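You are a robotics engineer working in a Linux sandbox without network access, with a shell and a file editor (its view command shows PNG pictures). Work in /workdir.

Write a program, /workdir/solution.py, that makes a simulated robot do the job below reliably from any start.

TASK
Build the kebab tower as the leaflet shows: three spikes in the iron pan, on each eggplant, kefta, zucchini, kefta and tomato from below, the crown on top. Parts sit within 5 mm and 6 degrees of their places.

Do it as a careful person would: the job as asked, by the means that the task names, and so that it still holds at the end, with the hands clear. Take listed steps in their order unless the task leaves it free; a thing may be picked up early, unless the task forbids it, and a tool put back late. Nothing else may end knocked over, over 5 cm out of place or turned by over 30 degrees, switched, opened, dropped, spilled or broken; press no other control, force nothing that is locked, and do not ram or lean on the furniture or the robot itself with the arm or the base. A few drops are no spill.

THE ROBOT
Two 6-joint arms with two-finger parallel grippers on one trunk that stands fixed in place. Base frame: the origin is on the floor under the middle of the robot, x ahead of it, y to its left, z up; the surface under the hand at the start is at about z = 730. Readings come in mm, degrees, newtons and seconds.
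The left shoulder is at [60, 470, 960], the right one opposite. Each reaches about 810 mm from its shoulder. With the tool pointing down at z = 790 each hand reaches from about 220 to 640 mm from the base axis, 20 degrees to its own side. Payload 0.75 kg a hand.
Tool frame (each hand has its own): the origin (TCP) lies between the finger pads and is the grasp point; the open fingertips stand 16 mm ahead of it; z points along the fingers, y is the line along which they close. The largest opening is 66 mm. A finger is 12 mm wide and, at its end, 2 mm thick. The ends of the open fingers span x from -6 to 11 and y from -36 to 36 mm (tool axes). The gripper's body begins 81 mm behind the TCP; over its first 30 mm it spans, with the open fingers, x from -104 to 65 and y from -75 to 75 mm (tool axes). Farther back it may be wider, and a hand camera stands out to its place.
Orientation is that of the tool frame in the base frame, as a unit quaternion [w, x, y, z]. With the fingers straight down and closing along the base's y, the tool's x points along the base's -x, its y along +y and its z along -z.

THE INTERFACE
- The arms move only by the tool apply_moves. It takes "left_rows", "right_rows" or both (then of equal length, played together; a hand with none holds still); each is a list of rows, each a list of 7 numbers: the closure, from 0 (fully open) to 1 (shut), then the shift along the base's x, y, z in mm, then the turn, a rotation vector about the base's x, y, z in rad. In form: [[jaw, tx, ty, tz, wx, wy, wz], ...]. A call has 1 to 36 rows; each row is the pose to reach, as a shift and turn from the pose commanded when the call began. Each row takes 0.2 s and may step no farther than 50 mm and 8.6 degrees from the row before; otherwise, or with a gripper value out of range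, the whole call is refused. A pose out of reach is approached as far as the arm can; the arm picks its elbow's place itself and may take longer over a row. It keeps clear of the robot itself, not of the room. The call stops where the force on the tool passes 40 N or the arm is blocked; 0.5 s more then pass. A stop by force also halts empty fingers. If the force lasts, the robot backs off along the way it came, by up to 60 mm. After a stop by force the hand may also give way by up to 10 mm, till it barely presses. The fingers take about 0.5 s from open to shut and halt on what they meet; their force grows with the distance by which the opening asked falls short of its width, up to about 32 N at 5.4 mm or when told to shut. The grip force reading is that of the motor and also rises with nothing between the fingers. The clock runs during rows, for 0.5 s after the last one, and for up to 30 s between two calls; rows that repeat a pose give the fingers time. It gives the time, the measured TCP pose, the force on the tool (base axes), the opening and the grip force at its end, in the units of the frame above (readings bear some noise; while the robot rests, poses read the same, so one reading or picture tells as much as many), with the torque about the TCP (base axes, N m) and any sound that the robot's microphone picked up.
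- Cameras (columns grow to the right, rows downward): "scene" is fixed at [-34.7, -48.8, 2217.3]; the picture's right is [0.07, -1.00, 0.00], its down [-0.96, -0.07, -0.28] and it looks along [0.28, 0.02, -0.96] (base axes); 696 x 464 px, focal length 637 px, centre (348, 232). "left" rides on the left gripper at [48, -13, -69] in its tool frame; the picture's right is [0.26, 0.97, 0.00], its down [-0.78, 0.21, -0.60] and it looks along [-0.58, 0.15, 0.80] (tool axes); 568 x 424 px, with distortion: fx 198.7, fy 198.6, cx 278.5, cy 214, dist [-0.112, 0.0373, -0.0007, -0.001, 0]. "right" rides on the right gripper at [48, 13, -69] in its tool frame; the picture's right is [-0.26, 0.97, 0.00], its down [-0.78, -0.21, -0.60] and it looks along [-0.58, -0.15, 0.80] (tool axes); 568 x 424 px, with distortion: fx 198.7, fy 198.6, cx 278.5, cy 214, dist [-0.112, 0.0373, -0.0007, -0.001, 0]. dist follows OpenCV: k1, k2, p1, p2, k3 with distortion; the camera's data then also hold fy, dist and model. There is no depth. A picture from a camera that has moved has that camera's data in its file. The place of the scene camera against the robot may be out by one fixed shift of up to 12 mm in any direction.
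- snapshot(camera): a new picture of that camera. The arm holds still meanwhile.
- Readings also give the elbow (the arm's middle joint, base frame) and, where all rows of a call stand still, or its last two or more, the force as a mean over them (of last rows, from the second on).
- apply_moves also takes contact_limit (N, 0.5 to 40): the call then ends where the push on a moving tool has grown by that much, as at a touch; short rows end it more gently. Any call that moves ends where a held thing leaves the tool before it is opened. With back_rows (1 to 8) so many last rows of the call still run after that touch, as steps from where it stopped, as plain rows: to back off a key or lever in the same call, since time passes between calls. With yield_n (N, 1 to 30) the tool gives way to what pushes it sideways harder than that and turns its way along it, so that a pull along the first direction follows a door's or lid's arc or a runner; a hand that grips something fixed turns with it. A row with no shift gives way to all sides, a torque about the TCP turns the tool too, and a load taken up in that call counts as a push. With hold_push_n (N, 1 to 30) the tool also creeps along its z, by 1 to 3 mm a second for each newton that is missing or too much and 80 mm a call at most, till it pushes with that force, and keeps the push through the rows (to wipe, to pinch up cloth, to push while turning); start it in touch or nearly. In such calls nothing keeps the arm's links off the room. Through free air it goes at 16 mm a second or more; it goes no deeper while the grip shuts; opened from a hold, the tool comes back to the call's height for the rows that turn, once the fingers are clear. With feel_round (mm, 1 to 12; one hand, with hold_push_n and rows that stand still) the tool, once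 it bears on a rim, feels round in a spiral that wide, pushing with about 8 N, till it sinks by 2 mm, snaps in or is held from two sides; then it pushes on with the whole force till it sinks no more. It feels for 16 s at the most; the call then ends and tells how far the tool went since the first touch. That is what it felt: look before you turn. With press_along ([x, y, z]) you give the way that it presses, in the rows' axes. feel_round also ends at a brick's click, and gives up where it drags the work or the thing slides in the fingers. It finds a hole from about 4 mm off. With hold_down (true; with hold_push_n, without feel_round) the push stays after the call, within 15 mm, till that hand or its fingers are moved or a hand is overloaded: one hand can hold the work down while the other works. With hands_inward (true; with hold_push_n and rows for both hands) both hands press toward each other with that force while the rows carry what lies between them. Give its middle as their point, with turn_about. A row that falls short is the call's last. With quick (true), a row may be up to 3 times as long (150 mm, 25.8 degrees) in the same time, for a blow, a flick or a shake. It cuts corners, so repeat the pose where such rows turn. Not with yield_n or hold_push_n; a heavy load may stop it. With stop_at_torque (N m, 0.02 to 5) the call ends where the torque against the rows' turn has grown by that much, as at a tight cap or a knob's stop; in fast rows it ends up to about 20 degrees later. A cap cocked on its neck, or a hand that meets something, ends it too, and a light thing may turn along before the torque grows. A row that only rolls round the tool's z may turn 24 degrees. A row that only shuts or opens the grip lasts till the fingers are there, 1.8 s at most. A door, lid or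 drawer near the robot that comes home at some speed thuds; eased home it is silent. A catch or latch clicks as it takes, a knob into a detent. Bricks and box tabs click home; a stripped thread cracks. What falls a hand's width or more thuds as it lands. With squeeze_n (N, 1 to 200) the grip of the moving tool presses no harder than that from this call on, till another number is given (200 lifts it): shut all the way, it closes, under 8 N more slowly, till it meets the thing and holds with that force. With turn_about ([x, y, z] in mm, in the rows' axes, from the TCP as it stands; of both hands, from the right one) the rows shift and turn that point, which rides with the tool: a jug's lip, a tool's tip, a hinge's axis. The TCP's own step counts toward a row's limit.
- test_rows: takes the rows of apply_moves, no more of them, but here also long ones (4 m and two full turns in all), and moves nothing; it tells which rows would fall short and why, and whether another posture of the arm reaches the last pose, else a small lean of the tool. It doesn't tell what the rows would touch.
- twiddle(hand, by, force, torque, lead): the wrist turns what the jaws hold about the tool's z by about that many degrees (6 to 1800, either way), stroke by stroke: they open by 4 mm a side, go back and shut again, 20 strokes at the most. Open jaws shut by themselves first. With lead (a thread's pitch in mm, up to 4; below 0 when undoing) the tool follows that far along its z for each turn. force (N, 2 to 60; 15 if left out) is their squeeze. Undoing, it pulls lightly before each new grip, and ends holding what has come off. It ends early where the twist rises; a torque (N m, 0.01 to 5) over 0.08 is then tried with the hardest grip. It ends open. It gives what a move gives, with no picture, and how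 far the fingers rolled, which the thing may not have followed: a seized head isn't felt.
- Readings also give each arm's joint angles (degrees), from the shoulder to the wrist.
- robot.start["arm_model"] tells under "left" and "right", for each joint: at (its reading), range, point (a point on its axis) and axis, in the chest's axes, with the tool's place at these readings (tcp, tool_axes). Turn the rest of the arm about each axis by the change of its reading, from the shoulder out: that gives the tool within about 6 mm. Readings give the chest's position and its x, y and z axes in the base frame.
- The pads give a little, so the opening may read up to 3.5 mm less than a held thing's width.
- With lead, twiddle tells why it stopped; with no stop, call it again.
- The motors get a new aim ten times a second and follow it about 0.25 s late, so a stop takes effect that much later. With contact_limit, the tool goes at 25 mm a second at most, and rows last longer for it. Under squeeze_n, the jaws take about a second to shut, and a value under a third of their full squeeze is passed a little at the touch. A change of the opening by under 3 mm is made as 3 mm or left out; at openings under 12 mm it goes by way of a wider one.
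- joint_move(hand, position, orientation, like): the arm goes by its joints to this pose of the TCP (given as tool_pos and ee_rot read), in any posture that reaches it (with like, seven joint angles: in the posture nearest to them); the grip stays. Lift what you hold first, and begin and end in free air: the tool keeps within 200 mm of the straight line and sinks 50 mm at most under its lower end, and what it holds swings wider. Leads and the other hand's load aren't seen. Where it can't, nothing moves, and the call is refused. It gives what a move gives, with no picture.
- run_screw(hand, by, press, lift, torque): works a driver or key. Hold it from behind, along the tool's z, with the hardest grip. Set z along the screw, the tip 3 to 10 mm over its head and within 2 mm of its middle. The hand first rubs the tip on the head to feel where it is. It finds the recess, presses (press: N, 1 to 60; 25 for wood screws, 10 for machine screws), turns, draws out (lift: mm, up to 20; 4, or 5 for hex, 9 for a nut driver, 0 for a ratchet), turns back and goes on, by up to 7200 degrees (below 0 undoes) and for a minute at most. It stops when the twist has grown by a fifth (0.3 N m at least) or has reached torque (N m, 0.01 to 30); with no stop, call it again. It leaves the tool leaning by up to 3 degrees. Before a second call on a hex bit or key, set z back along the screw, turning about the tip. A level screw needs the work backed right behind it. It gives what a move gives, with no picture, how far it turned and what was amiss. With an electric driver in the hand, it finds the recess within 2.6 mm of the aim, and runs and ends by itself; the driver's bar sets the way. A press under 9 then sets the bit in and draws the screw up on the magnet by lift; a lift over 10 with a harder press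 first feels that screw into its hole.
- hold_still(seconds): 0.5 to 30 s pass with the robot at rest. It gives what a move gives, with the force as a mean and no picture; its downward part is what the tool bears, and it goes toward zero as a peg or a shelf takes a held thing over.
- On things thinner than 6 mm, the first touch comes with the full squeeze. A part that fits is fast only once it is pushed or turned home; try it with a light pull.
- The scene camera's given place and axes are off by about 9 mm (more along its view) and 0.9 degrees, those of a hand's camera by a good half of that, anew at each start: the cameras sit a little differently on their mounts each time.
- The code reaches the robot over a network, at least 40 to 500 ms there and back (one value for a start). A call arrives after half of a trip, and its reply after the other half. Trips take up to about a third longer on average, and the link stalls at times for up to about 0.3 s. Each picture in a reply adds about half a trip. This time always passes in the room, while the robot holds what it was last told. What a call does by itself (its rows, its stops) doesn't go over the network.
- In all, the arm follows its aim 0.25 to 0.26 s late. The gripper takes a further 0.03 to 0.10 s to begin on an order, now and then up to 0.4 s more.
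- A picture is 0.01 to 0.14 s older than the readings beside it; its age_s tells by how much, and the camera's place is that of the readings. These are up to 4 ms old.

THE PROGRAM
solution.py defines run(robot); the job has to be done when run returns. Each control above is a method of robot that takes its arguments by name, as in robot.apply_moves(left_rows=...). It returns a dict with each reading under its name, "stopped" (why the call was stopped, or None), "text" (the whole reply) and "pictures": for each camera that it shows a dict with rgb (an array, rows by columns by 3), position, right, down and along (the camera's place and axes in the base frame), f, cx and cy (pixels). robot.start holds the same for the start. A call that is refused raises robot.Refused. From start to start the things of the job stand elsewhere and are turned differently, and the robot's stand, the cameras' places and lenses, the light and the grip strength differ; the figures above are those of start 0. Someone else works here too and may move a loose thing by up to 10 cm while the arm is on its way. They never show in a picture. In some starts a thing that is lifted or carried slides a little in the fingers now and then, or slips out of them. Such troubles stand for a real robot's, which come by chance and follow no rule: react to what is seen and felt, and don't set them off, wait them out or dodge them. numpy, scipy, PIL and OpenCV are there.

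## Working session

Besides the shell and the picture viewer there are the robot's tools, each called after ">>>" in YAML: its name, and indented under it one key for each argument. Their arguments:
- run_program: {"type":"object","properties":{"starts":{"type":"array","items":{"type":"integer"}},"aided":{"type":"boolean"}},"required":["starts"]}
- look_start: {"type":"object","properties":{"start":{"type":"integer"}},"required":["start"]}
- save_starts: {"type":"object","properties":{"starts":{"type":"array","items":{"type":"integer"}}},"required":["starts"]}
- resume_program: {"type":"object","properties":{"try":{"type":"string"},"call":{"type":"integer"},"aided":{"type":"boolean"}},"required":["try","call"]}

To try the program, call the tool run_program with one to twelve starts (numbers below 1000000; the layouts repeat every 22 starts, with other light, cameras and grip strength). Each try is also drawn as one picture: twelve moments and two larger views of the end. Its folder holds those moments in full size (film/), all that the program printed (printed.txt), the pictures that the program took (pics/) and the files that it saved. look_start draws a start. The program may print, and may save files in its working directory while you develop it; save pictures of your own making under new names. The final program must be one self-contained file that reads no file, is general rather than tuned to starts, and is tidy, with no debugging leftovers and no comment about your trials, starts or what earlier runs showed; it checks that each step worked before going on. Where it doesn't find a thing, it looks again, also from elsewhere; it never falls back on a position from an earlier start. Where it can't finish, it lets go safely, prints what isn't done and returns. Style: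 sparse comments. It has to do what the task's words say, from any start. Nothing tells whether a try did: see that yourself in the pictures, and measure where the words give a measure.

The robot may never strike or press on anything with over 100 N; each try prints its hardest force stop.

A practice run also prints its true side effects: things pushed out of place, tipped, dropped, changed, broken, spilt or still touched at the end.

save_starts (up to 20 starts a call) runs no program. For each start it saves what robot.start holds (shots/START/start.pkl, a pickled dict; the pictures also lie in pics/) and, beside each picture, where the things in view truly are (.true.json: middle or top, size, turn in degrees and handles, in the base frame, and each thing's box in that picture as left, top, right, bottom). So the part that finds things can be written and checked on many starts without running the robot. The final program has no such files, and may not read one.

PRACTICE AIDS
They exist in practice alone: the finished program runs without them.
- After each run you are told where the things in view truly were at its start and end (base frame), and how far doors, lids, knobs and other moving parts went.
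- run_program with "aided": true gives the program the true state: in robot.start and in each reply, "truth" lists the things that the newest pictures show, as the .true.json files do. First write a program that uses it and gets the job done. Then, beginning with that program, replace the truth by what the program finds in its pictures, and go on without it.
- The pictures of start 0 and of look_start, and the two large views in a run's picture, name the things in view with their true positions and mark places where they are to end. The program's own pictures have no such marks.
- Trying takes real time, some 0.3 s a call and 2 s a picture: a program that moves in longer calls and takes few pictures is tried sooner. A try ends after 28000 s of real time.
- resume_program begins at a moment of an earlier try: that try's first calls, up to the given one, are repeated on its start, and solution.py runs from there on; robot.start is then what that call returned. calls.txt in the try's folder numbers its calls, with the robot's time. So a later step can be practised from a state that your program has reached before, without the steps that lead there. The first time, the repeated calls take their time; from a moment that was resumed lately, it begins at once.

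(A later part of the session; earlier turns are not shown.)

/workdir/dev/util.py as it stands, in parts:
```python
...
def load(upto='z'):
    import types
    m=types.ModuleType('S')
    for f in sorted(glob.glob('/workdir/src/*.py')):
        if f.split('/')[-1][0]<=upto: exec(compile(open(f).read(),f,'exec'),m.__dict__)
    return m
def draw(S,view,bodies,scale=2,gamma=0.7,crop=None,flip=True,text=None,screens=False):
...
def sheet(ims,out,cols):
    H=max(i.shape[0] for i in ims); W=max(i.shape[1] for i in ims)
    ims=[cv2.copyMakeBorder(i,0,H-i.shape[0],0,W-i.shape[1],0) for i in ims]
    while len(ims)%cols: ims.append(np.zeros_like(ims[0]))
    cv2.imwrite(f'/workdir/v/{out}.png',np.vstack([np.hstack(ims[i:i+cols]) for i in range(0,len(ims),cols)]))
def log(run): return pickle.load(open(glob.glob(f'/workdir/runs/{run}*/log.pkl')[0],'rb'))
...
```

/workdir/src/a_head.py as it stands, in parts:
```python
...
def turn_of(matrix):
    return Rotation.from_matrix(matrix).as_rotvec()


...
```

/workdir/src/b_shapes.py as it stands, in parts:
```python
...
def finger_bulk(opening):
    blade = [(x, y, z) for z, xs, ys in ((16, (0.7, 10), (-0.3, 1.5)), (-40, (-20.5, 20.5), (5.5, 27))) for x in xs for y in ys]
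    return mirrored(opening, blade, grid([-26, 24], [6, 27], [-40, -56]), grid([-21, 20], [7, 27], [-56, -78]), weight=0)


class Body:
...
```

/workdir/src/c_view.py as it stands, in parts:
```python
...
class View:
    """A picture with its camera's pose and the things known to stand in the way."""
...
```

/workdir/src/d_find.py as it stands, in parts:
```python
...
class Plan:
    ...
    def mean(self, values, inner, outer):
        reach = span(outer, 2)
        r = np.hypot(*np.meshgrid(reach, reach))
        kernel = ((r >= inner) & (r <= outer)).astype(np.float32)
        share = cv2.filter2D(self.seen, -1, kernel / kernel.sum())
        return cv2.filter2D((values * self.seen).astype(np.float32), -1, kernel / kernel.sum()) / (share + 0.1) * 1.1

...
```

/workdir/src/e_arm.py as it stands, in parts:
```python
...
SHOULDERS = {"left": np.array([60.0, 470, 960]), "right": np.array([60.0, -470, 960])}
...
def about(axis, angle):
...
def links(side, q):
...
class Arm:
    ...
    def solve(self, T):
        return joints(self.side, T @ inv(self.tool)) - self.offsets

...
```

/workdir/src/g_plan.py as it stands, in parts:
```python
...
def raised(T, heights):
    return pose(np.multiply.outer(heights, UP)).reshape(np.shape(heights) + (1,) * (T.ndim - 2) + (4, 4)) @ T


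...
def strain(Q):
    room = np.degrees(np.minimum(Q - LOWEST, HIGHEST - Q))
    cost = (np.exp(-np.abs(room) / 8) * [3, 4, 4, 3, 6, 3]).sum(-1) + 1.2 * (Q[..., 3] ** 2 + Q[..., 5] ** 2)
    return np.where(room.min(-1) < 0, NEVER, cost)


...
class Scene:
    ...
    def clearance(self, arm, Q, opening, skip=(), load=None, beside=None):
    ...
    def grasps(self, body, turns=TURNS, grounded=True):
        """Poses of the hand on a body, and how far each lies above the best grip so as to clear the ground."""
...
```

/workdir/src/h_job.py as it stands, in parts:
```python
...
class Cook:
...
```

```bash
cd /workdir/dev && cat > t16.py <<'E'
from util import *
S=load()
for t,x in log('009_start1'):
    if x['side']=='left' and t in('A','Z','B','B0','J2','J3'): print(t,x['n'],'cmd',x['cmd'],'lag',x['q']-x['cmd'],'J',np.array(x['J'])[[0,1,3,4,5,6]]-x['q'])
E
python3 t16.py
```

```text
A 1 cmd [-37.71  24.96  75.26   9.88  45.83 -17.13] lag [ 0.05  0.37  0.79 -0.16  0.27 -0.13] J [ 75.26  -0.03   0.05 -19.42  -0.    34.46]
J2 1 cmd [-37.71  24.96  75.46   9.88  45.83 -17.13] lag [ 0.05  0.34  0.67 -0.06 -0.13 -0.22] J [ 75.36   0.    -0.04 -19.52   0.09  34.54]
J2 1 cmd [-37.71  24.96  75.66   9.88  45.83 -17.13] lag [ 0.06  0.47  0.46 -0.06  0.14 -0.07] J [ 75.35   0.06  -0.02 -19.63   0.02  34.4 ]
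J2 1 cmd [-37.71  24.96  75.86   9.88  45.83 -17.13] lag [ 0.07  0.42  0.39  0.03 -0.03 -0.13] J [ 75.34   0.12  -0.16 -19.81   0.2   34.55]
J2 1 cmd [-37.71  24.96  76.06   9.88  45.83 -17.13] lag [ 0.02  0.51  0.27  0.32  0.05 -0.46] J [ 75.39   0.03  -0.03 -20.3   -0.09  34.99]
J2 1 cmd [-37.71  24.96  76.26   9.88  45.83 -17.13] lag [ 0.09  0.47  0.38  0.19 -0.14 -0.25] J [ 75.32   0.07  -0.04 -20.28   0.1   34.88]
J2 1 cmd [-37.71  24.96  76.46   9.88  45.83 -17.13] lag [ 0.09  0.53  0.1  -0.44  0.05  0.43] J [ 75.31   0.     0.03 -19.04   0.02  33.5 ]
J2 1 cmd [-37.71  24.96  76.66   9.88  45.83 -17.13] lag [ 0.02  0.58  0.07 -0.25  0.18  0.24] J [ 75.38  -0.04   0.06 -19.24  -0.11  33.69]
J2 1 cmd [-37.71  24.96  76.86   9.88  45.83 -17.13] lag [ 0.05  0.51  0.15 -0.23 -0.03  0.22] J [ 75.36   0.03  -0.11 -19.35   0.09  33.7 ]
J2 1 cmd [-37.71  24.96  77.06   9.88  45.83 -17.13] lag [ 0.06  0.54  0.42 -0.09 -0.23  0.23] J [ 75.35  -0.    -0.08 -19.6    0.2   33.8 ]
J2 1 cmd [-37.71  24.96  77.26   9.88  45.83 -17.13] lag [ 0.03  0.56  0.3  -0.29 -0.    0.29] J [ 75.37  -0.02  -0.06 -19.1    0.17  33.54]
J2 1 cmd [-37.71  24.96  77.06   9.88  45.83 -17.13] lag [ 0.09  0.57  0.47 -0.53  0.05  0.47] J [ 75.32  -0.03  -0.03 -18.85   0.12  33.36]
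J2 1 cmd [-37.71  24.96  76.86   9.88  45.83 -17.13] lag [ 0.03  0.66  0.5  -0.32  0.38  0.32] J [ 75.37  -0.12   0.14 -19.06  -0.11  33.51]
J2 1 cmd [-37.71  24.96  76.66   9.88  45.83 -17.13] lag [ 0.07  0.54  0.78 -0.22 -0.1   0.43] J [ 75.34  -0.    -0.14 -19.36   0.16  33.39]
J2 1 cmd [-37.71  24.96  76.46   9.88  45.83 -17.13] lag [ 0.07  0.56  0.9  -0.23 -0.03  0.45] J [ 75.34   0.08  -0.06 -19.35   0.1   33.38]
J2 1 cmd [-37.71  24.96  76.26   9.88  45.83 -17.13] lag [ 0.03  0.58  0.66 -0.08  0.19  0.27] J [ 75.37   0.06  -0.03 -19.51   0.08  33.66]
J2 1 cmd [-37.71  24.96  76.06   9.88  45.83 -17.13] lag [ 0.01  0.58  0.9  -0.14  0.11  0.15] J [ 75.4    0.06  -0.17 -19.24   0.16  33.68]
J2 1 cmd [-37.71  24.96  75.86   9.88  45.83 -17.13] lag [ 0.09  0.6   0.84 -0.34  0.15  0.49] J [ 75.32   0.04  -0.1  -19.15   0.11  33.34]
J2 1 cmd [-37.71  24.96  75.66   9.88  45.83 -17.13] lag [ 0.04  0.64  0.65 -0.16  0.3   0.27] J [ 75.37  -0.    -0.02 -19.32   0.06  33.56]
J2 1 cmd [-37.71  24.96  75.46   9.88  45.83 -17.13] lag [0.04 0.67 0.51 0.02 0.29 0.23] J [ 75.37  -0.03   0.03 -19.7    0.07  33.7 ]
J2 1 cmd [-37.71  24.96  75.26   9.88  45.83 -17.13] lag [ 0.05  0.66  0.73 -0.12  0.23  0.3 ] J [ 75.36  -0.03   0.01 -19.47   0.04  33.63]
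J3 1 cmd [-37.71  24.96  75.26  10.08  45.83 -17.13] lag [ 0.06  0.68  0.69 -0.3   0.15  0.42] J [ 75.35  -0.04   0.05 -19.58   0.01  33.41]
J3 1 cmd [-37.71  24.96  75.26  10.28  45.83 -17.13] lag [ 0.11  0.66  0.7  -0.6  -0.03  0.53] J [ 75.29  -0.02   0.04 -19.49  -0.    33.3 ]
J3 1 cmd [-37.71  24.96  75.26  10.48  45.83 -17.13] lag [ 0.02  0.67  0.75 -0.22 -0.11  0.26] J [ 75.38  -0.04  -0.01 -20.47   0.07  33.57]
J3 1 cmd [-37.71  24.96  75.26  10.68  45.83 -17.13] lag [ 0.02  0.67  0.74 -0.42 -0.09  0.26] J [ 75.38  -0.03  -0.1  -20.46   0.06  33.57]
J3 1 cmd [-37.71  24.96  75.26  10.88  45.83 -17.13] lag [ 0.07  0.63  0.78 -0.35 -0.12  0.31] J [ 75.34   0.01  -0.14 -21.03   0.09  33.52]
J3 1 cmd [-37.71  24.96  75.26  11.08  45.83 -17.13] lag [ 0.07  0.64  0.74 -0.56 -0.1   0.33] J [ 75.33  -0.    -0.1  -21.12   0.16  33.5 ]
J3 1 cmd [-37.71  24.96  75.26  11.28  45.83 -17.13] lag [ 0.08  0.76  0.49 -0.36  0.09  0.28] J [ 75.32  -0.03   0.15 -21.82  -0.02  33.54]
J3 1 cmd [-37.71  24.96  75.26  11.48  45.83 -17.13] lag [ 0.03  0.7   0.66 -0.04 -0.07  0.21] J [ 75.28   0.03  -0.02 -22.74   0.14  33.62]
J3 1 cmd [-37.71  24.96  75.26  11.68  45.83 -17.13] lag [ 0.05  0.72  0.61 -0.26 -0.05  0.25] J [ 75.25   0.02   0.03 -22.72   0.11  33.58]
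J3 1 cmd [-37.71  24.96  75.26  11.88  45.83 -17.13] lag [ 0.06  0.72  0.61 -0.22 -0.08  0.4 ] J [ 75.34   0.02   0.02 -23.36   0.14  33.43]
J3 1 cmd [-37.71  24.96  75.26  11.68  45.83 -17.13] lag [ 0.08  0.72  0.61 -0.03 -0.08  0.42] J [ 75.33   0.02  -0.07 -23.35   0.14  33.5 ]
J3 1 cmd [-37.71  24.96  75.26  11.48  45.83 -17.13] lag [ 0.06  0.76  0.5  -0.5   0.1   0.49] J [ 75.35  -0.02   0.03 -21.98  -0.03  33.23]
J3 1 cmd [-37.71  24.96  75.26  11.28  45.83 -17.13] lag [ 0.07  0.77  0.47 -0.31  0.12  0.51] J [ 75.34  -0.03   0.07 -21.97  -0.06  33.22]
J3 1 cmd [-37.71  24.96  75.26  11.08  45.83 -17.13] lag [ 0.07  0.77  0.47 -0.11  0.12  0.51] J [ 75.24  -0.03   0.07 -21.97  -0.06  33.22]
J3 1 cmd [-37.71  24.96  75.26  10.88  45.83 -17.13] lag [ 0.02  0.74  0.55  0.43  0.03 -0.33] J [ 75.28  -0.    -0.02 -22.42   0.03  34.75]
J3 1 cmd [-37.71  24.96  75.26  10.68  45.83 -17.13] lag [-0.01  0.69  0.68  0.62 -0.19 -0.39] J [ 75.42   0.04  -0.04 -22.61   0.15  35.01]
J3 1 cmd [-37.71  24.96  75.26  10.48  45.83 -17.13] lag [-0.03  0.76  0.59  0.09  0.22 -0.17] J [ 75.44  -0.02  -0.05 -21.07   0.14  34.4 ]
J3 1 cmd [-37.71  24.96  75.26  10.28  45.83 -17.13] lag [ 0.02  0.71  0.65 -0.05  0.05  0.17] J [ 75.39   0.03  -0.12 -20.53   0.12  33.95]
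J3 1 cmd [-37.71  24.96  75.26  10.08  45.83 -17.13] lag [-0.02  0.67  0.74  0.18 -0.14 -0.03] J [ 75.43   0.06  -0.2  -20.36   0.21  34.15]
J3 1 cmd [-37.71  24.96  75.26   9.88  45.83 -17.13] lag [-0.02  0.68  0.75  0.38 -0.16 -0.03] J [ 75.43   0.06  -0.12 -20.36   0.22  34.16]
Z 1 cmd [-37.71  24.96  75.26   9.88  45.84 -17.13] lag [-0.03  0.82  0.48 -0.14 -0.01  0.12] J [ 75.44   0.01   0.05 -19.44  -0.03  33.9 ]
Z 1 cmd [-37.7   24.96  75.26   9.89  45.84 -17.13] lag [-0.03  0.82  0.5  -0.14 -0.03  0.12] J [ 75.44   0.01   0.04 -19.55  -0.01  33.91]
Z 1 cmd [-37.7   24.97  75.27   9.89  45.84 -17.12] lag [-0.02  0.82  0.53 -0.14 -0.05  0.12] J [ 75.43   0.02   0.01 -19.54   0.01  33.9 ]
Z 1 cmd [-37.7   24.97  75.27   9.89  45.84 -17.12] lag [-0.03  0.82  0.54 -0.14 -0.07  0.12] J [ 75.43   0.01  -0.01 -19.55   0.03  33.9 ]
Z 1 cmd [-37.7   24.97  75.27   9.89  45.84 -17.12] lag [-0.03  0.8   0.57 -0.14 -0.08  0.11] J [ 75.44   0.03  -0.03 -19.55   0.04  33.92]
Z 1 cmd [-37.7   24.97  75.27   9.89  45.84 -17.12] lag [-0.03  0.8   0.58 -0.13 -0.1   0.1 ] J [ 75.44   0.03  -0.05 -19.56   0.06  33.92]
B 1 cmd [-36.45  27.47  72.77  12.39  47.59 -14.62] lag [-0.02  0.14  1.36 -0.15 -0.54 -0.44] J [ 72.97  -0.01  -0.03 -24.44   0.15  30.06]
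B0 4 cmd [-36.45  27.47  72.77  12.39  47.59 -14.62] lag [-0.01  0.23  1.2  -0.17 -0.47 -0.41] J [ 72.96   0.     0.03 -24.41   0.08  30.03]
B 1 cmd [-37.7   24.97  75.27   9.89  45.84 -17.12] lag [-0.03  2.13  0.03  0.39  0.47  0.23] J [ 75.44  -0.    -0.   -20.48  -0.01  33.59]
B0 4 cmd [-37.7   24.97  75.27   9.89  45.84 -17.12] lag [-0.    1.97  0.22  0.15  0.34  0.25] J [ 75.4   -0.04   0.02 -20.14   0.02  33.87]
B 1 cmd [-36.45  27.47  72.77  12.39  47.59 -14.62] lag [ 0.18  0.24  0.93 -0.42 -0.14  0.33] J [ 72.57  -0.01   0.01 -23.97   0.05  28.59]
B0 4 cmd [-36.45  27.47  72.77  12.39  47.59 -14.62] lag [ 0.17  0.25  0.91 -0.21 -0.18  0.22] J [ 72.58   0.08  -0.08 -24.38   0.09  28.8 ]
B 1 cmd [-37.7   24.97  75.27   9.89  45.84 -17.12] lag [ 0.05  2.07  0.08 -0.02  0.26  0.03] J [ 75.25  -0.04  -0.05 -19.67   0.1   33.99]
B0 4 cmd [-37.7   24.97  75.27   9.89  45.84 -17.12] lag [ 0.04  2.01  0.21  0.13  0.25 -0.06] J [ 75.26   0.02   0.02 -19.92   0.11  34.28]
B 3 cmd [-36.45  27.47  72.77  12.39  47.59 -14.62] lag [-0.18  0.25  1.09 -0.2  -0.39 -0.17] J [ 73.23  -0.02  -0.16 -24.39   0.2   29.39]
B0 4 cmd [-36.45  27.47  72.77  12.39  47.59 -14.62] lag [-0.22  0.32  0.94 -0.06 -0.25 -0.25] J [ 73.27   0.01  -0.01 -24.53   0.06  29.47]
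B 3 cmd [-37.7   24.97  75.27   9.89  45.84 -17.12] lag [ 0.16  2.18 -0.14 -0.17  0.35  0.35] J [ 75.14   0.05  -0.03 -19.52   0.1   33.57]
B0 4 cmd [-37.7   24.97  75.27   9.89  45.84 -17.12] lag [ 0.11  1.96  0.23 -0.06  0.22  0.1 ] J [ 75.19  -0.02  -0.1  -19.53   0.04  33.82]
B 3 cmd [-36.45  27.47  72.77  12.39  47.59 -14.62] lag [-0.1   0.25  0.96 -0.49 -0.21  0.04] J [ 73.05  -0.02  -0.03 -23.8    0.12  29.08]
B0 4 cmd [-36.45  27.47  72.77  12.39  47.59 -14.62] lag [-0.08  0.27  0.95 -0.54 -0.25  0.24] J [ 73.03  -0.03  -0.02 -23.75   0.16  28.78]
B 3 cmd [-37.7   24.97  75.27   9.89  45.84 -17.12] lag [0.08 2.08 0.07 0.2  0.27 0.19] J [ 75.22  -0.04   0.06 -20.09   0.09  33.83]
B0 4 cmd [-37.7   24.97  75.27   9.89  45.84 -17.12] lag [0.1  2.01 0.15 0.11 0.2  0.13] J [ 75.2    0.02  -0.02 -20.     0.06  33.89]
B 10 cmd [-36.45  27.47  72.77  12.39  47.59 -14.62] lag [-0.26  0.29  0.89  0.03 -0.11 -0.57] J [ 73.41   0.04  -0.05 -24.72   0.12  30.09]
B0 4 cmd [-36.45  27.47  72.77  12.39  47.59 -14.62] lag [-0.21  0.3   0.85 -0.04 -0.14 -0.35] J [ 73.36   0.03  -0.12 -24.65   0.15  29.87]
B 10 cmd [-37.7   24.97  75.27   9.89  45.84 -17.12] lag [0.1  2.17 0.03 0.03 0.31 0.52] J [ 75.2    0.06  -0.1  -19.92   0.15  33.2 ]
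B0 4 cmd [-37.7   24.97  75.27   9.89  45.84 -17.12] lag [ 0.08  2.15 -0.    0.04  0.36  0.51] J [ 75.22  -0.02  -0.07 -19.93   0.1   33.21]
B 10 cmd [-36.45  27.47  72.77  12.39  47.59 -14.62] lag [-0.14  0.39  0.72 -0.31 -0.04 -0.17] J [ 73.19   0.04   0.01 -24.08   0.05  29.39]
B0 4 cmd [-36.45  27.47  72.77  12.39  47.59 -14.62] lag [-0.12  0.41  0.69 -0.33 -0.03 -0.13] J [ 73.17   0.02  -0.05 -24.06   0.14  29.36]
B 10 cmd [-37.7   24.97  75.27   9.89  45.84 -17.12] lag [ 0.13  2.04  0.31 -0.02 -0.04  0.19] J [ 75.17  -0.01   0.02 -19.67   0.1   33.73]
B0 4 cmd [-37.7   24.97  75.27   9.89  45.84 -17.12] lag [ 0.12  2.    0.34 -0.01 -0.02  0.17] J [ 75.19  -0.06  -0.01 -19.68  -0.02  33.75]
```

```bash
cd /workdir/dev && cat > t15.py <<'E'
from util import *
from scipy.optimize import least_squares
S=load(); D=[]; d=np.degrees
for run in sys.argv[1:]:
    for t,x in log(run):
        if t=='play' and (np.abs(d(x['total'][1:3]))>0.5).all() and (np.sign(x['way'][1:3])==np.sign(x['total'][1:3])).all(): D.append(dict(x,run=run))
Q=np.array([x['q'] for x in D]); C=np.array([x['command'] for x in D]); W=np.sign([x['way'] for x in D])
def feats(Q):
    T,w,e=S.links('left',Q); sh=S.SHOULDERS['left']; u=np.c_[np.cos(Q[:,0]),np.sin(Q[:,0]),0*Q[:,0]]
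    r=lambda p:((p-sh)*u).sum(1)/300
    return r(e),r(w)-r(e),r(T[:,:3,3])-r(w),T,u
a,b,c,T,u=feats(Q); lo=S.about(2,Q[:,0])@S.about(1,Q[:,1]+Q[:,2]); g=np.cross(T[:,:3,2],-S.UP)
t4=(g*lo[:,:,2]).sum(1); t5=(g*(lo@S.about(2,Q[:,3]))[:,:,1]).sum(1)
def model(x):
    s2=x[0]+x[1]*a+x[2]*b+x[3]*c; s3=x[4]+x[5]*b+x[6]*c
    sag=np.c_[0*a,s2,s3,x[7]*t4,x[8]*t5,0*a]; band=np.c_[x[9]+0*a,x[10]+x[11]*s2,x[12]+x[13]*s3,x[14]+0*a,x[15]+0*a,x[16]+0*a]
    A=S.links('left',Q-np.radians(sag-W*band))[0]; B=S.links('left',C)[0]
    return np.c_[A[:,:3,3]-B[:,:3,3],d(S.turn_of(A[:,:3,:3]@B[:,:3,:3].transpose(0,2,1)))]
x0=np.array([1.15,0,0,0,.55,0,0,0,.12,.13,.88,0,.38,0,.2,.15,.15]); print(len(D),'before',model(x0).std(0))
r=least_squares(lambda x:np.r_[(model(x)*[1,1,.7,4,4,4]).ravel(),(x-x0)*1],x0,loss='soft_l1'); print(r.x); E=model(r.x); print('after',E.std(0))
for run in sys.argv[1:]:
  for h in('left','right'):
    k=[i for i,x in enumerate(D) if x['run']==run and x['side']==h]; e=E[k]
    print(run,h,len(k),'mean',e.mean(0),'std',e.std(0),'auto',np.array([np.corrcoef(e[1:,j],e[:-1,j])[0,1] for j in range(6)]))
k=[i for i,x in enumerate(D) if x['run']==sys.argv[1] and x['side']=='right']
for i in k: print(D[i]['call'],E[i],d(Q[i,2]).round())
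E
python3 t15.py 011_start0 011_start1
```

```text
108 before [0.81 0.76 3.74 0.28 0.46 0.17]
[ 0.15  0.99  0.42  0.09 -0.06  0.51  0.33  0.38  0.23  0.11  0.16  0.57  0.32  0.14  0.12  0.18  0.15]
after [0.62 0.59 2.54 0.21 0.2  0.17]
011_start0 left 18 mean [ 0.53  0.13  0.06 -0.03 -0.05  0.  ] std [0.51 0.66 0.92 0.14 0.14 0.18] auto [-0.1   0.04 -0.02 -0.24  0.16 -0.25]
011_start0 right 34 mean [ 0.16  0.17  0.92  0.02 -0.05  0.03] std [0.55 0.66 4.22 0.32 0.28 0.13] auto [ 0.05  0.07 -0.03 -0.    0.   -0.11]
011_start1 left 21 mean [-0.22  0.15 -0.08  0.01  0.04 -0.03] std [0.66 0.5  0.79 0.14 0.17 0.17] auto [ 0.32 -0.07 -0.46  0.05 -0.13  0.09]
011_start1 right 35 mean [-0.14 -0.19 -0.27 -0.02 -0.01  0.  ] std [0.52 0.43 1.01 0.13 0.13 0.18] auto [ 0.09  0.25  0.1   0.06 -0.21 -0.23]
4 [ 0.01 -0.22 -0.32 -0.2   0.02  0.03] 118.0
22 [-0.3   0.   -0.31 -0.08  0.13 -0.09] 108.0
24 [ 0.38  0.67  0.28  0.12 -0.13  0.07] 106.0
26 [-0.33  0.76  0.74 -0.02 -0.06  0.06] 91.0
28 [ 0.36 -0.99 -0.14 -0.14 -0.03  0.09] 95.0
30 [-0.38  0.29 -0.03 -0.08  0.   -0.14] 105.0
32 [ 0.7   0.11  0.4  -0.14 -0.05  0.19] 107.0
34 [ 1.14 -0.12 -0.41  0.04  0.17 -0.05] 118.0
35 [ 0.14  0.31  0.67 -0.09  0.01 -0.08] 87.0
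38 [ 0.22 -1.36 -0.39 -0.26  0.12  0.1 ] 92.0
46 [ 0.15 -0.06 -0.37  0.19  0.03  0.09] 90.0
48 [ 0.41  0.6  -0.18 -0.19  0.09 -0.06] 50.0
68 [-0.77  0.01 -0.4  -0.15  0.22 -0.04] 50.0
75 [ 0.7   1.21 24.41  1.56 -1.43 -0.13] 38.0
82 [ 0.94  0.46  1.07  0.07 -0.33  0.09] 84.0
84 [ 0.21  0.29  0.47 -0.26  0.02  0.12] 84.0
86 [ 0.18  0.64 -0.72  0.07 -0.03  0.12] 82.0
102 [-0.26  1.56  2.99  0.42 -0.03  0.09] 70.0
109 [-1.16  0.66  0.1  -0.1  -0.16  0.07] 80.0
113 [-0.32 -0.13 -1.32 -0.16  0.14 -0.02] 77.0
120 [ 0.24 -0.09 -0.    0.2  -0.16  0.22] 44.0
130 [ 0.27 -0.14 -0.28  0.29  0.08 -0.44] 46.0
133 [ 0.72 -0.33  1.51  0.05 -0.2  -0.07] 43.0
137 [ 0.51  0.87 -0.24  0.15 -0.08  0.1 ] 25.0
140 [-0.08 -0.76  1.    0.1  -0.04  0.18] 48.0
141 [ 0.58  0.02  0.38 -0.07 -0.06  0.14] 68.0
147 [ 0.17 -0.26  0.69 -0.08 -0.01  0.05] 68.0
150 [-0.99 -1.54 -3.42 -0.45  0.31  0.04] 68.0
152 [ 0.65  0.6   1.76 -0.12  0.2   0.05] 30.0
156 [ 1.01  0.73  1.72 -0.16 -0.3  -0.14] 35.0
160 [ 0.56  0.92  0.48  0.06 -0.04  0.31] 32.0
173 [-0.86  0.29  0.5   0.03 -0.09  0.18] 42.0
188 [ 0.19  0.54 -0.49  0.06  0.18 -0.01] 119.0
190 [ 0.37  0.13  1.28  0.09 -0.13 -0.02] 62.0
```

```bash
cd /workdir/dev && cat > see.py <<'E'
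# usage: see.py RUN name[,name] first count [half] [scale] [cols] ; or RUN p12,p13 (picture numbers)
from util import *
from PIL import Image
S=load()
def pics(run):
    d=glob.glob(f'/workdir/runs/{run}*')[0]
    return sorted([f for f in glob.glob(d+'/pics/*.png') if not f.split('/')[-1].startswith('000')],key=lambda f:int(f.split('/')[-1].split('_')[0]))
def picture(f):
    j=json.load(open(f[:-4]+'.json')); j=j.get('camera',j) if isinstance(j.get('camera',None),dict) else j
    j['rgb']=np.array(Image.open(f).convert('RGB')); return j
def view_of(P,rec):
    n,side,T,q,w,H=rec; v=S.View(picture(P[n-1])); v.pose=T; v.screens=[S.Body('hand',H[:3,3],H[:3,:3],S.finger_bulk(w),1.5)]; v.number=n; v.hand=H; v.side=side; v.q=q; v.width=w; return v
def bodies_of(x): return [S.Body(k,T[:3,3],T[:3,:3]) for k,T in x['bodies']]
if __name__=='__main__':
    run,names=sys.argv[1],sys.argv[2].split(','); P=pics(run); L=[x for t,x in log(run) if t=='show']
    if names[0][0]=='p' and names[0][1:].isdigit():
        want=[int(n[1:]) for n in names]; L=[x for x in L if any(r[0] in want for r in x['views'])]; a=sys.argv[3:]
    else: want=None; L=[x for x in L if x['name'] in names][int(sys.argv[3]):][:int(sys.argv[4])]; a=sys.argv[5:]
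    half=int(a[0]) if a else 0; sc=float(a[1]) if len(a)>1 else 1; ims=[]; seen={}
    for x in L:
        B=bodies_of(x)
        for r in x['views']:
            if want and r[0] not in want: continue
            v=view_of(P,r); c=B[0].p+(0 if B[0].kind!='spike' else B[0].axis*20)
            seen[r[0]]=draw(S,v,B,sc,.6,crop=(c,half) if half else None,text=f"p{r[0]} {r[1]} {x['name']}")
    for n in want or []:
        if n not in seen: seen[n]=draw(S,S.View(picture(P[n-1])),[],sc,.6,text=f'p{n}')
    sheet([seen[k] for k in sorted(seen)],'a',int(a[2]) if len(a)>2 else 3)
E
cat ../runs/011_start0/pics/$(ls ../runs/011_start0/pics | grep json | tail -1); python3 see.py 011_start0 p18,p19,p24,p25,p26,p27,p50,p51 90 2.5 4
```

```text
{"position": [488.1, -223.7, 1051.6], "right": [-0.992, 0.0311, 0.1229], "down": [0.1243, 0.4286, 0.895], "along": [-0.0249, 0.903, -0.4289], "f": 198.7, "cx": 278.5, "cy": 214.0, "fy": 198.6, "dist": [-0.112, 0.0373, -0.0007, -0.001, 0], "model": "radial", "age_s": 0.113}
```

View /workdir/v/a.png

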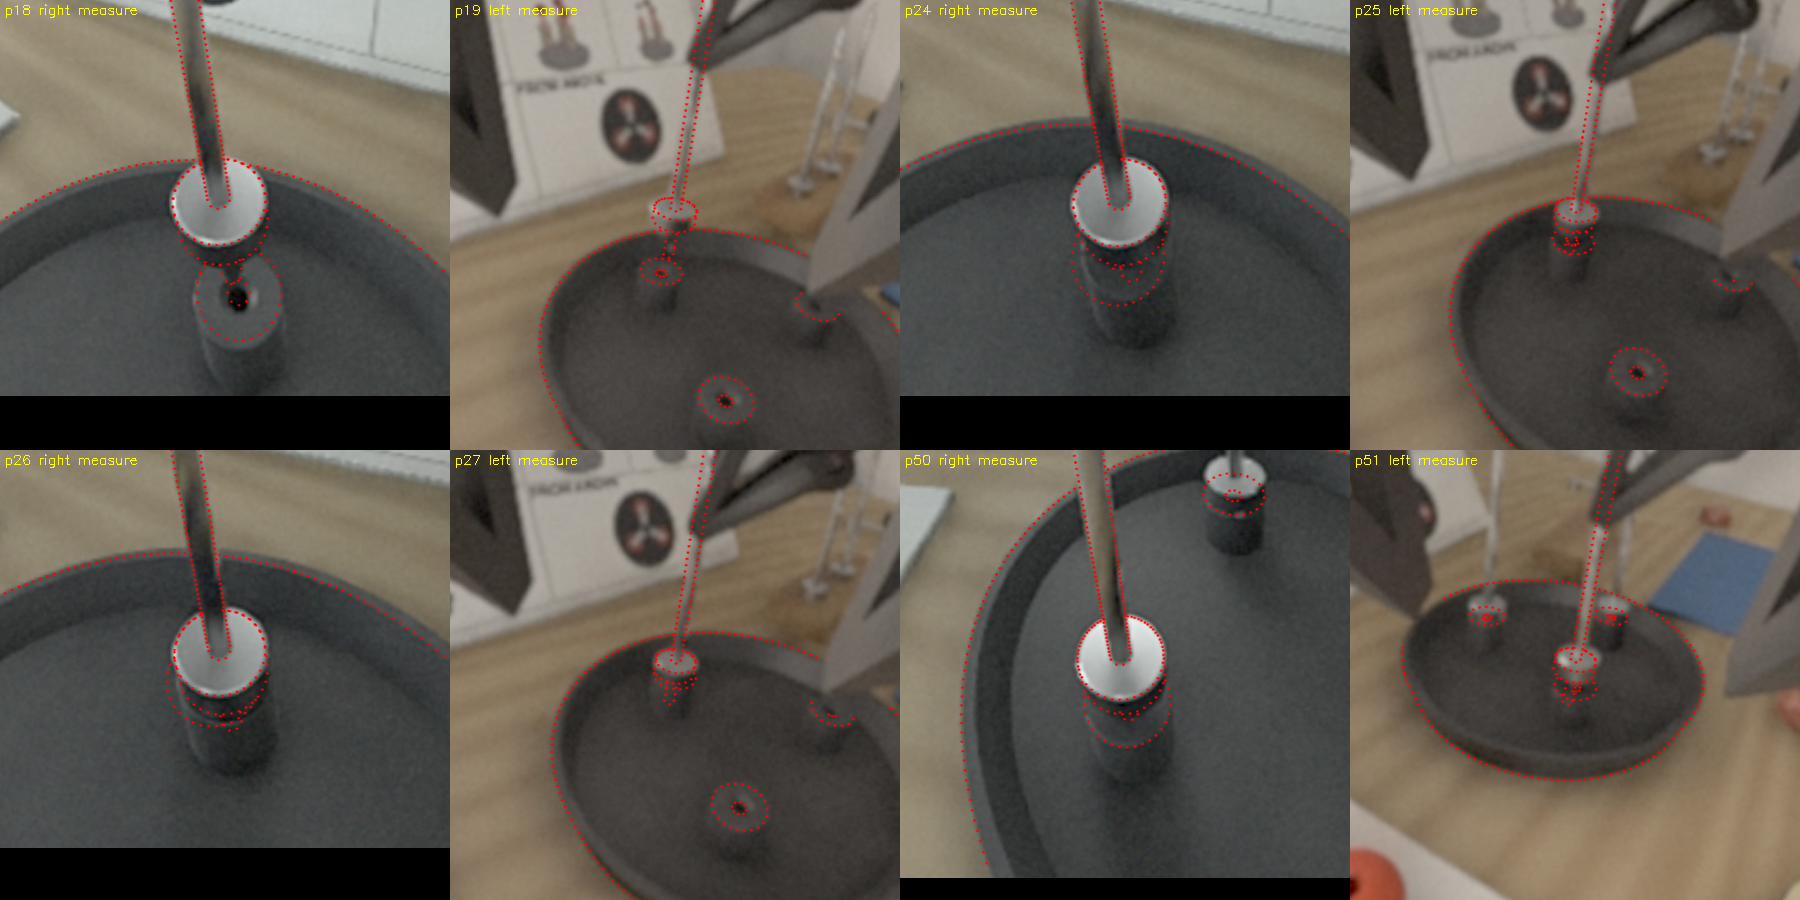

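```bash
cd /workdir/dev && cat > state.py <<'E'
from see import *
import dev.hooks as H
def cook(run):
    L=log(run); sc=[x for t,x in L if t=='scene'][0]; B=bodies_of([x for t,x in L if t=='show' and x['name']=='survey'][0])
    class R: start=pickle.load(open('/workdir/shots/0/start.pkl','rb'))
    c=S.Cook(R); c.scene.ground,c.scene.wall=sc['ground'],sc['wall']
    for a,(o,t,m) in zip(c.arms,sc['arms']): a.offsets,a.tool,a.mount=o,t,m
    c.scene.pan=B[-1]; c.scene.loose=B[:-1]; c.scene.fixed+=[S.Body('rack',[*b.p[:2],730]) for b in B if b.kind=='spike']
    return c
E
cat > t17.py <<'E'
from state import *
c=cook('011_start0'); sc=c.scene; b=sc.loose[0]; a=c.arms[0]; print(b.p)
T,rise=sc.grasps(b); Q=a.solve(T); st=S.strain(Q); cl=sc.clearance(a,Q,60,[b]); Qh=a.solve(S.raised(T,50)); 
for i,az in enumerate(S.AZIMUTHS):
    print(az,np.minimum(st[i],99).round().astype(int),np.minimum(S.strain(Qh[i]),99).round().astype(int),cl[i].round().astype(int),rise[i].round().astype(int),np.degrees(Q[i,3]).round())
print(pickle.load(open('/workdir/shots/0/start.pkl','rb'))['arm_model']['left'])
E
python3 t17.py
```

```text
[304.66 395.04 746.45]
0 [99 99 99 99 99 99 99] [99 99 99 99 99 99 99] [ 11  -3 -15 -26 -35 -43 -49] [0 0 0 0 0 0 0] [-35.  34. 166. 155.  64. 169.]
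6 [99 99 99 99 99 99 99] [99 99 99 99 99 99 99] [ 14   2  -9 -18 -25 -31 -36] [0 0 0 0 0 0 0] [-39.  33. 164. 147.  60. 165.]
12 [99 99 99 99 99 99 99] [99 99 99 99 99 99 99] [ 15   8  -1  -8 -14 -18 -21] [0 0 0 0 0 0 0] [-42.  32. 163. 139.  56. 164.]
18 [99 99 99 99 99 19 18] [19 99 99 99 99 99 99] [15 15  8  2 -2 -4 -5] [0 1 1 1 1 1 0] [-45.  30. 161. 131.  52. 163.]
24 [99 99 99 22 20 18 17] [17 99 99 99 99 99 99] [15 15 15 13 11 11  4] [1 1 1 1 1 1 1] [-47.  29. 160. 123.  48. 164.]
30 [99 99 99 99 19 18 16] [15 18 99 99 99 99 99] [15 15 15 15 15 16  6] [1 2 2 2 2 2 2] [-48.  28. 158. 115.  46. 166.]
36 [99 99 99 99 99 18 16] [14 16 19 99 99 99 99] [15 15 15 15 15 16  9] [2 2 2 2 2 2 2] [-49.  27. 155. 107.  43. 168.]
42 [99 99 99 99 99 99 99] [13 15 17 99 99 99 99] [15 15 15 15 15 16 11] [2 2 3 3 3 3 2] [-49.  26. 153.  99.  42. 171.]
48 [99 99 99 99 99 99 99] [12 14 15 99 99 99 99] [15 15 15 15 15 16 14] [2 3 3 3 3 3 3] [-49.  25. 151.  91.  41. 174.]
54 [99 99 99 99 99 99 99] [11 13 14 99 99 99 99] [15 15 15 15 15 16 15] [3 3 3 3 3 3 3] [-48.  25. 149.  84.  40. 176.]
60 [99 99 99 99 99 99 99] [11 12 13 15 99 99 99] [15 15 15 15 15 16 16] [3 3 3 3 4 4 3] [-47.  25. 147.  77.  40. 179.]
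66 [99 99 99 99 99 99 99] [11 12 13 14 99 99 99] [15 15 15 15 15 15 16] [3 3 3 4 4 4 4] [-46.  25. 145.  70.  41. 182.]
72 [99 99 99 99 99 99 99] [10 11 12 14 99 99 99] [15 15 15 15 15 15 16] [3 3 3 4 4 4 4] [-45.  24. 143.  63.  41. 184.]
78 [99 99 99 99 99 99 99] [10 11 12 13 99 99 99] [15 15 15 15 15 15 16] [3 3 3 4 4 4 4] [ -44.   24.  141.   57.   42. -175.]
84 [99 99 99 99 99 99 99] [10 11 12 13 99 99 99] [15 15 15 15 15 15 16] [3 3 3 4 4 4 4] [ -42.   25.  139.   52.   43. -173.]
90 [99 99 99 99 99 99 99] [10 11 12 13 99 99 99] [15 15 15 15 15 15 15] [2 3 3 3 4 4 4] [ -41.   25.  137.   47.   44. -172.]
96 [99 99 99 99 99 99 99] [10 11 12 13 99 99 99] [15 15 15 15 15 15 15] [2 2 3 3 3 3 3] [ -39.   25.  135.   42.   45. -172.]
102 [99 99 99 99 99 99 99] [11 11 12 13 99 99 99] [15 15 15 15 15 15 15] [2 2 3 3 3 3 3] [ -37.   25.  133.   37.   46. -171.]
108 [99 99 99 99 99 99 99] [11 12 13 99 99 99 99] [15 15 15 15 15 15 15] [1 2 2 2 3 3 3] [ -36.   25.  132.   33.   47. -171.]
114 [99 99 99 99 99 99 99] [12 12 13 99 99 99 99] [15 15 15 15 15 15 15] [1 1 2 2 2 2 3] [ -34.   26.  130.   29.   48. -171.]
120 [99 99 99 99 99 99 99] [12 13 99 99 99 99 99] [15 15 15 15 15 15 15] [0 1 1 2 2 2 2] [ -32.   26.  129.   25.   48. -172.]
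126 [99 99 99 99 99 99 99] [13 99 99 99 99 99 99] [15 15 15 15 15 15 15] [0 0 1 1 1 1 2] [ -30.   26.  128.   22.   49. -172.]
132 [99 99 99 99 99 99 99] [99 99 99 99 99 99 99] [15 15 15 15 15 15 15] [0 0 0 0 1 1 1] [ -28.   26.  127.   18.   50. -173.]
138 [99 99 99 99 99 99 99] [99 99 99 99 99 99 99] [16 16 15 15 15 15 15] [0 0 0 0 0 0 0] [ -26.   26.  126.   14.   50. -174.]
144 [99 99 99 99 99 99 99] [99 99 99 99 99 99 99] [17 16 16 16 16 16 15] [0 0 0 0 0 0 0] [ -24.   27.  126.   11.   51. -174.]
150 [99 99 99 99 99 99 99] [99 99 99 99 99 99 99] [17 17 17 16 16 16 16] [0 0 0 0 0 0 0] [ -22.   27.  125.    8.   51. -175.]
156 [99 99 99 99 99 99 99] [99 99 99 99 99 99 99] [18 18 17 17 17 17 17] [0 0 0 0 0 0 0] [ -20.   27.  125.    4.   51. -176.]
162 [99 99 99 99 99 99 99] [99 99 99 99 99 99 99] [19 18 18 18 18 17 17] [0 0 0 0 0 0 0] [-18.  27. 125.   1.  51. 183.]
168 [99 99 99 99 99 99 99] [99 99 99 99 99 99 99] [19 19 18 18 18 18 18] [0 0 0 0 0 0 0] [-16.  27. 125.  -2.  51. 182.]
174 [99 99 99 99 99 99 99] [99 99 99 99 99 99 99] [18 18 18 17 17 17 17] [0 0 0 0 0 0 0] [-13.  26. 125.  -6.  51. 181.]
180 [99 99 99 99 99 99 99] [99 99 99 99 99 99 99] [18 17 17 17 17 17 16] [0 0 0 0 0 0 0] [-11.  26. 126.  -9.  50. 180.]
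186 [99 99 99 99 99 99 99] [99 99 99 99 99 99 99] [17 17 16 16 16 16 16] [0 0 0 0 0 0 0] [ -9.  26. 126. -13.  50. 179.]
192 [99 99 99 99 99 99 99] [99 99 99 99 99 99 99] [16 16 16 16 15 15 15] [0 0 0 0 0 0 0] [ -7.  26. 127. -16.  49. 179.]
198 [99 99 99 99 99 99 99] [99 99 99 99 99 99 99] [16 15 15 15 15 15 15] [0 0 0 0 0 1 1] [ -5.  26. 128. -20.  48. 178.]
204 [99 99 99 99 99 99 99] [99 99 99 99 99 99 99] [15 15 15 15 15 14 13] [0 0 0 1 1 1 1] [ -3.  26. 129. -24.  48. 178.]
210 [99 99 99 99 99 99 99] [99 99 99 99 99 99 99] [15 15 15 15 15 12  9] [0 1 1 1 2 2 2] [ -1.  25. 130. -27.  47. 177.]
216 [99 99 99 99 99 99 99] [13 99 99 99 99 99 99] [15 15 15 15  9  8  7] [0 1 1 2 2 2 2] [  0.  25. 132. -32.  46. 177.]
222 [99 99 99 99 99 99 99] [12 99 99 99 99 99 99] [15 15 15 14  6  1  0] [1 1 2 2 2 3 3] [  2.  25. 133. -36.  45. 177.]
228 [99 99 99 99 99 99 99] [12 13 99 99 99 99 99] [15 15 15 12  5 -3 -6] [1 2 2 3 3 3 3] [  4.  24. 135. -40.  44. 178.]
234 [99 99 99 99 99 99 99] [12 13 99 99 99 99 99] [ 15  15  15  11   3  -5 -11] [2 2 3 3 3 3 3] [  6.  24. 137. -45.  43. 179.]
240 [99 99 99 99 99 99 99] [11 13 99 99 99 99 99] [ 15  15  15   9   1  -7 -16] [2 3 3 3 3 4 4] [  7.  24. 139. -51.  42. 180.]
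246 [99 99 99 99 99 99 99] [11 13 99 99 99 99 99] [ 15  15  14   7  -1  -9 -18] [2 3 3 3 4 4 4] [  9.  24. 141. -56.  41. 181.]
252 [99 99 99 99 99 99 99] [11 13 99 99 99 99 99] [ 15  15  12   5  -3 -11 -20] [3 3 3 4 4 4 4] [ 10.  24. 143. -62.  40. 183.]
258 [99 99 99 99 99 99 99] [12 13 99 99 99 99 99] [ 15  15  11   3  -5 -13 -22] [3 3 3 4 4 4 4] [  11.   24.  145.  -69.   39. -175.]
264 [99 99 99 99 99 99 99] [12 14 99 99 99 99 99] [ 15  15   9   1  -7 -16 -22] [3 3 3 4 4 4 4] [  12.   24.  147.  -76.   39. -172.]
270 [99 99 99 99 99 99 99] [12 14 99 99 99 99 99] [ 15  14   7  -1  -9 -18 -21] [3 3 3 4 4 4 4] [  13.   24.  149.  -83.   39. -169.]
276 [99 99 99 99 17 16 15] [13 15 99 99 99 99 99] [ 15  12   5  -3 -11 -17 -19] [3 3 3 3 3 3 3] [  14.   24.  151.  -91.   39. -166.]
282 [99 99 99 17 16 15 14] [14 17 99 99 99 99 99] [ 15  11   3  -5 -12 -14 -15] [3 3 3 3 3 3 3] [  14.   25.  153.  -99.   40. -163.]
288 [99 99 19 18 16 15 14] [15 18 99 99 99 99 99] [ 15   9   1  -5  -8 -10 -11] [2 3 3 3 3 3 3] [  14.   26.  155. -107.   42. -160.]
294 [99 21 19 18 17 16 15] [17 99 99 99 99 99 19] [15  7  3  0 -2 -4 -5] [2 2 2 3 3 2 2] [  13.   26.  157. -116.   44. -157.]
300 [99 22 20 19 18 17 15] [18 99 99 99 99 99 99] [15 13  9  6  4  2 -1] [2 2 2 2 2 2 2] [  12.   28.  159. -124.   47. -155.]
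306 [25 99 99 99 99 18 16] [21 99 99 99 99 99 99] [15 15  9  4  0 -1 -2] [1 1 2 2 2 1 1] [  11.   29.  161. -132.   50. -154.]
312 [99 99 99 99 99 99 99] [99 99 99 99 99 99 99] [ 15   9   0  -7 -12 -16 -18] [1 1 1 1 1 1 1] [   8.   31.  163. -140.   54. -154.]
318 [99 99 99 99 99 99 99] [99 99 99 99 99 99 99] [ 15   3  -8 -16 -23 -29 -33] [0 0 0 1 0 0 0] [   5.   32.  164. -148.   58. -156.]
324 [99 99 99 99 99 99 99] [99 99 99 99 99 99 99] [ 11  -2 -14 -24 -33 -41 -46] [0 0 0 0 0 0 0] [   0.   34.  166. -155.   63. -159.]
330 [99 99 99 99 99 99 99] [99 99 99 99 99 99 99] [  8  -6 -19 -31 -41 -50 -57] [0 0 0 0 0 0 0] [  -5.   35.  167. -163.   66. -163.]
336 [99 99 99 99 99 99 99] [99 99 99 99 99 99 99] [  7  -8 -22 -35 -46 -56 -65] [0 0 0 0 0 0 0] [ -11.   36.  167. -172.   69. -169.]
342 [99 99 99 99 99 99 99] [99 99 99 99 99 99 99] [  6  -9 -23 -36 -48 -59 -68] [0 0 0 0 0 0 0] [ -17.   36.  167.  180.   70. -175.]
348 [99 99 99 99 99 99 99] [99 99 99 99 99 99 99] [  7  -8 -22 -35 -47 -57 -66] [0 0 0 0 0 0 0] [-23.  36. 167. 171.  69. 179.]
354 [99 99 99 99 99 99 99] [99 99 99 99 99 99 99] [  8  -6 -19 -31 -42 -52 -59] [0 0 0 0 0 0 0] [-29.  36. 167. 163.  67. 173.]
{'at': [40.72, 7.74, 0.0, 87.72, -0.05, 85.52, 40.51], 'range': [[-175.0, 175.0], [-104.0, 70.0], [0.0, 0.0], [2.0, 178.0], [-175.0, 175.0], [-105.0, 126.0], [-175.0, 175.0]], 'point': [[60.0, 470.0, -48.1], [60.0, 470.0, 0.0], [60.0, 470.0, 0.0], [135.3, 405.1, 289.2], [286.2, 275.3, 270.2], [361.7, 210.3, 260.7], [360.4, 211.6, 156.0]], 'axis': [[0.0, 0.0, -1.0], [0.6524, 0.7579, 0.0], [0.0, 0.0, 0.0], [0.6524, 0.7579, 0.0], [-0.7544, 0.6494, 0.0952], [0.6525, 0.7578, 0.0009], [0.0124, -0.0119, 0.9999]], 'slides': [False, False, False, False, False, False, False], 'tcp': [359.3, 212.7, 61.0], 'tool_axes':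 [[-0.9999, 0.003, 0.0116], [0.0031, 0.9999, 0.0119], [-0.0116, 0.0119, -0.9999]]}
```

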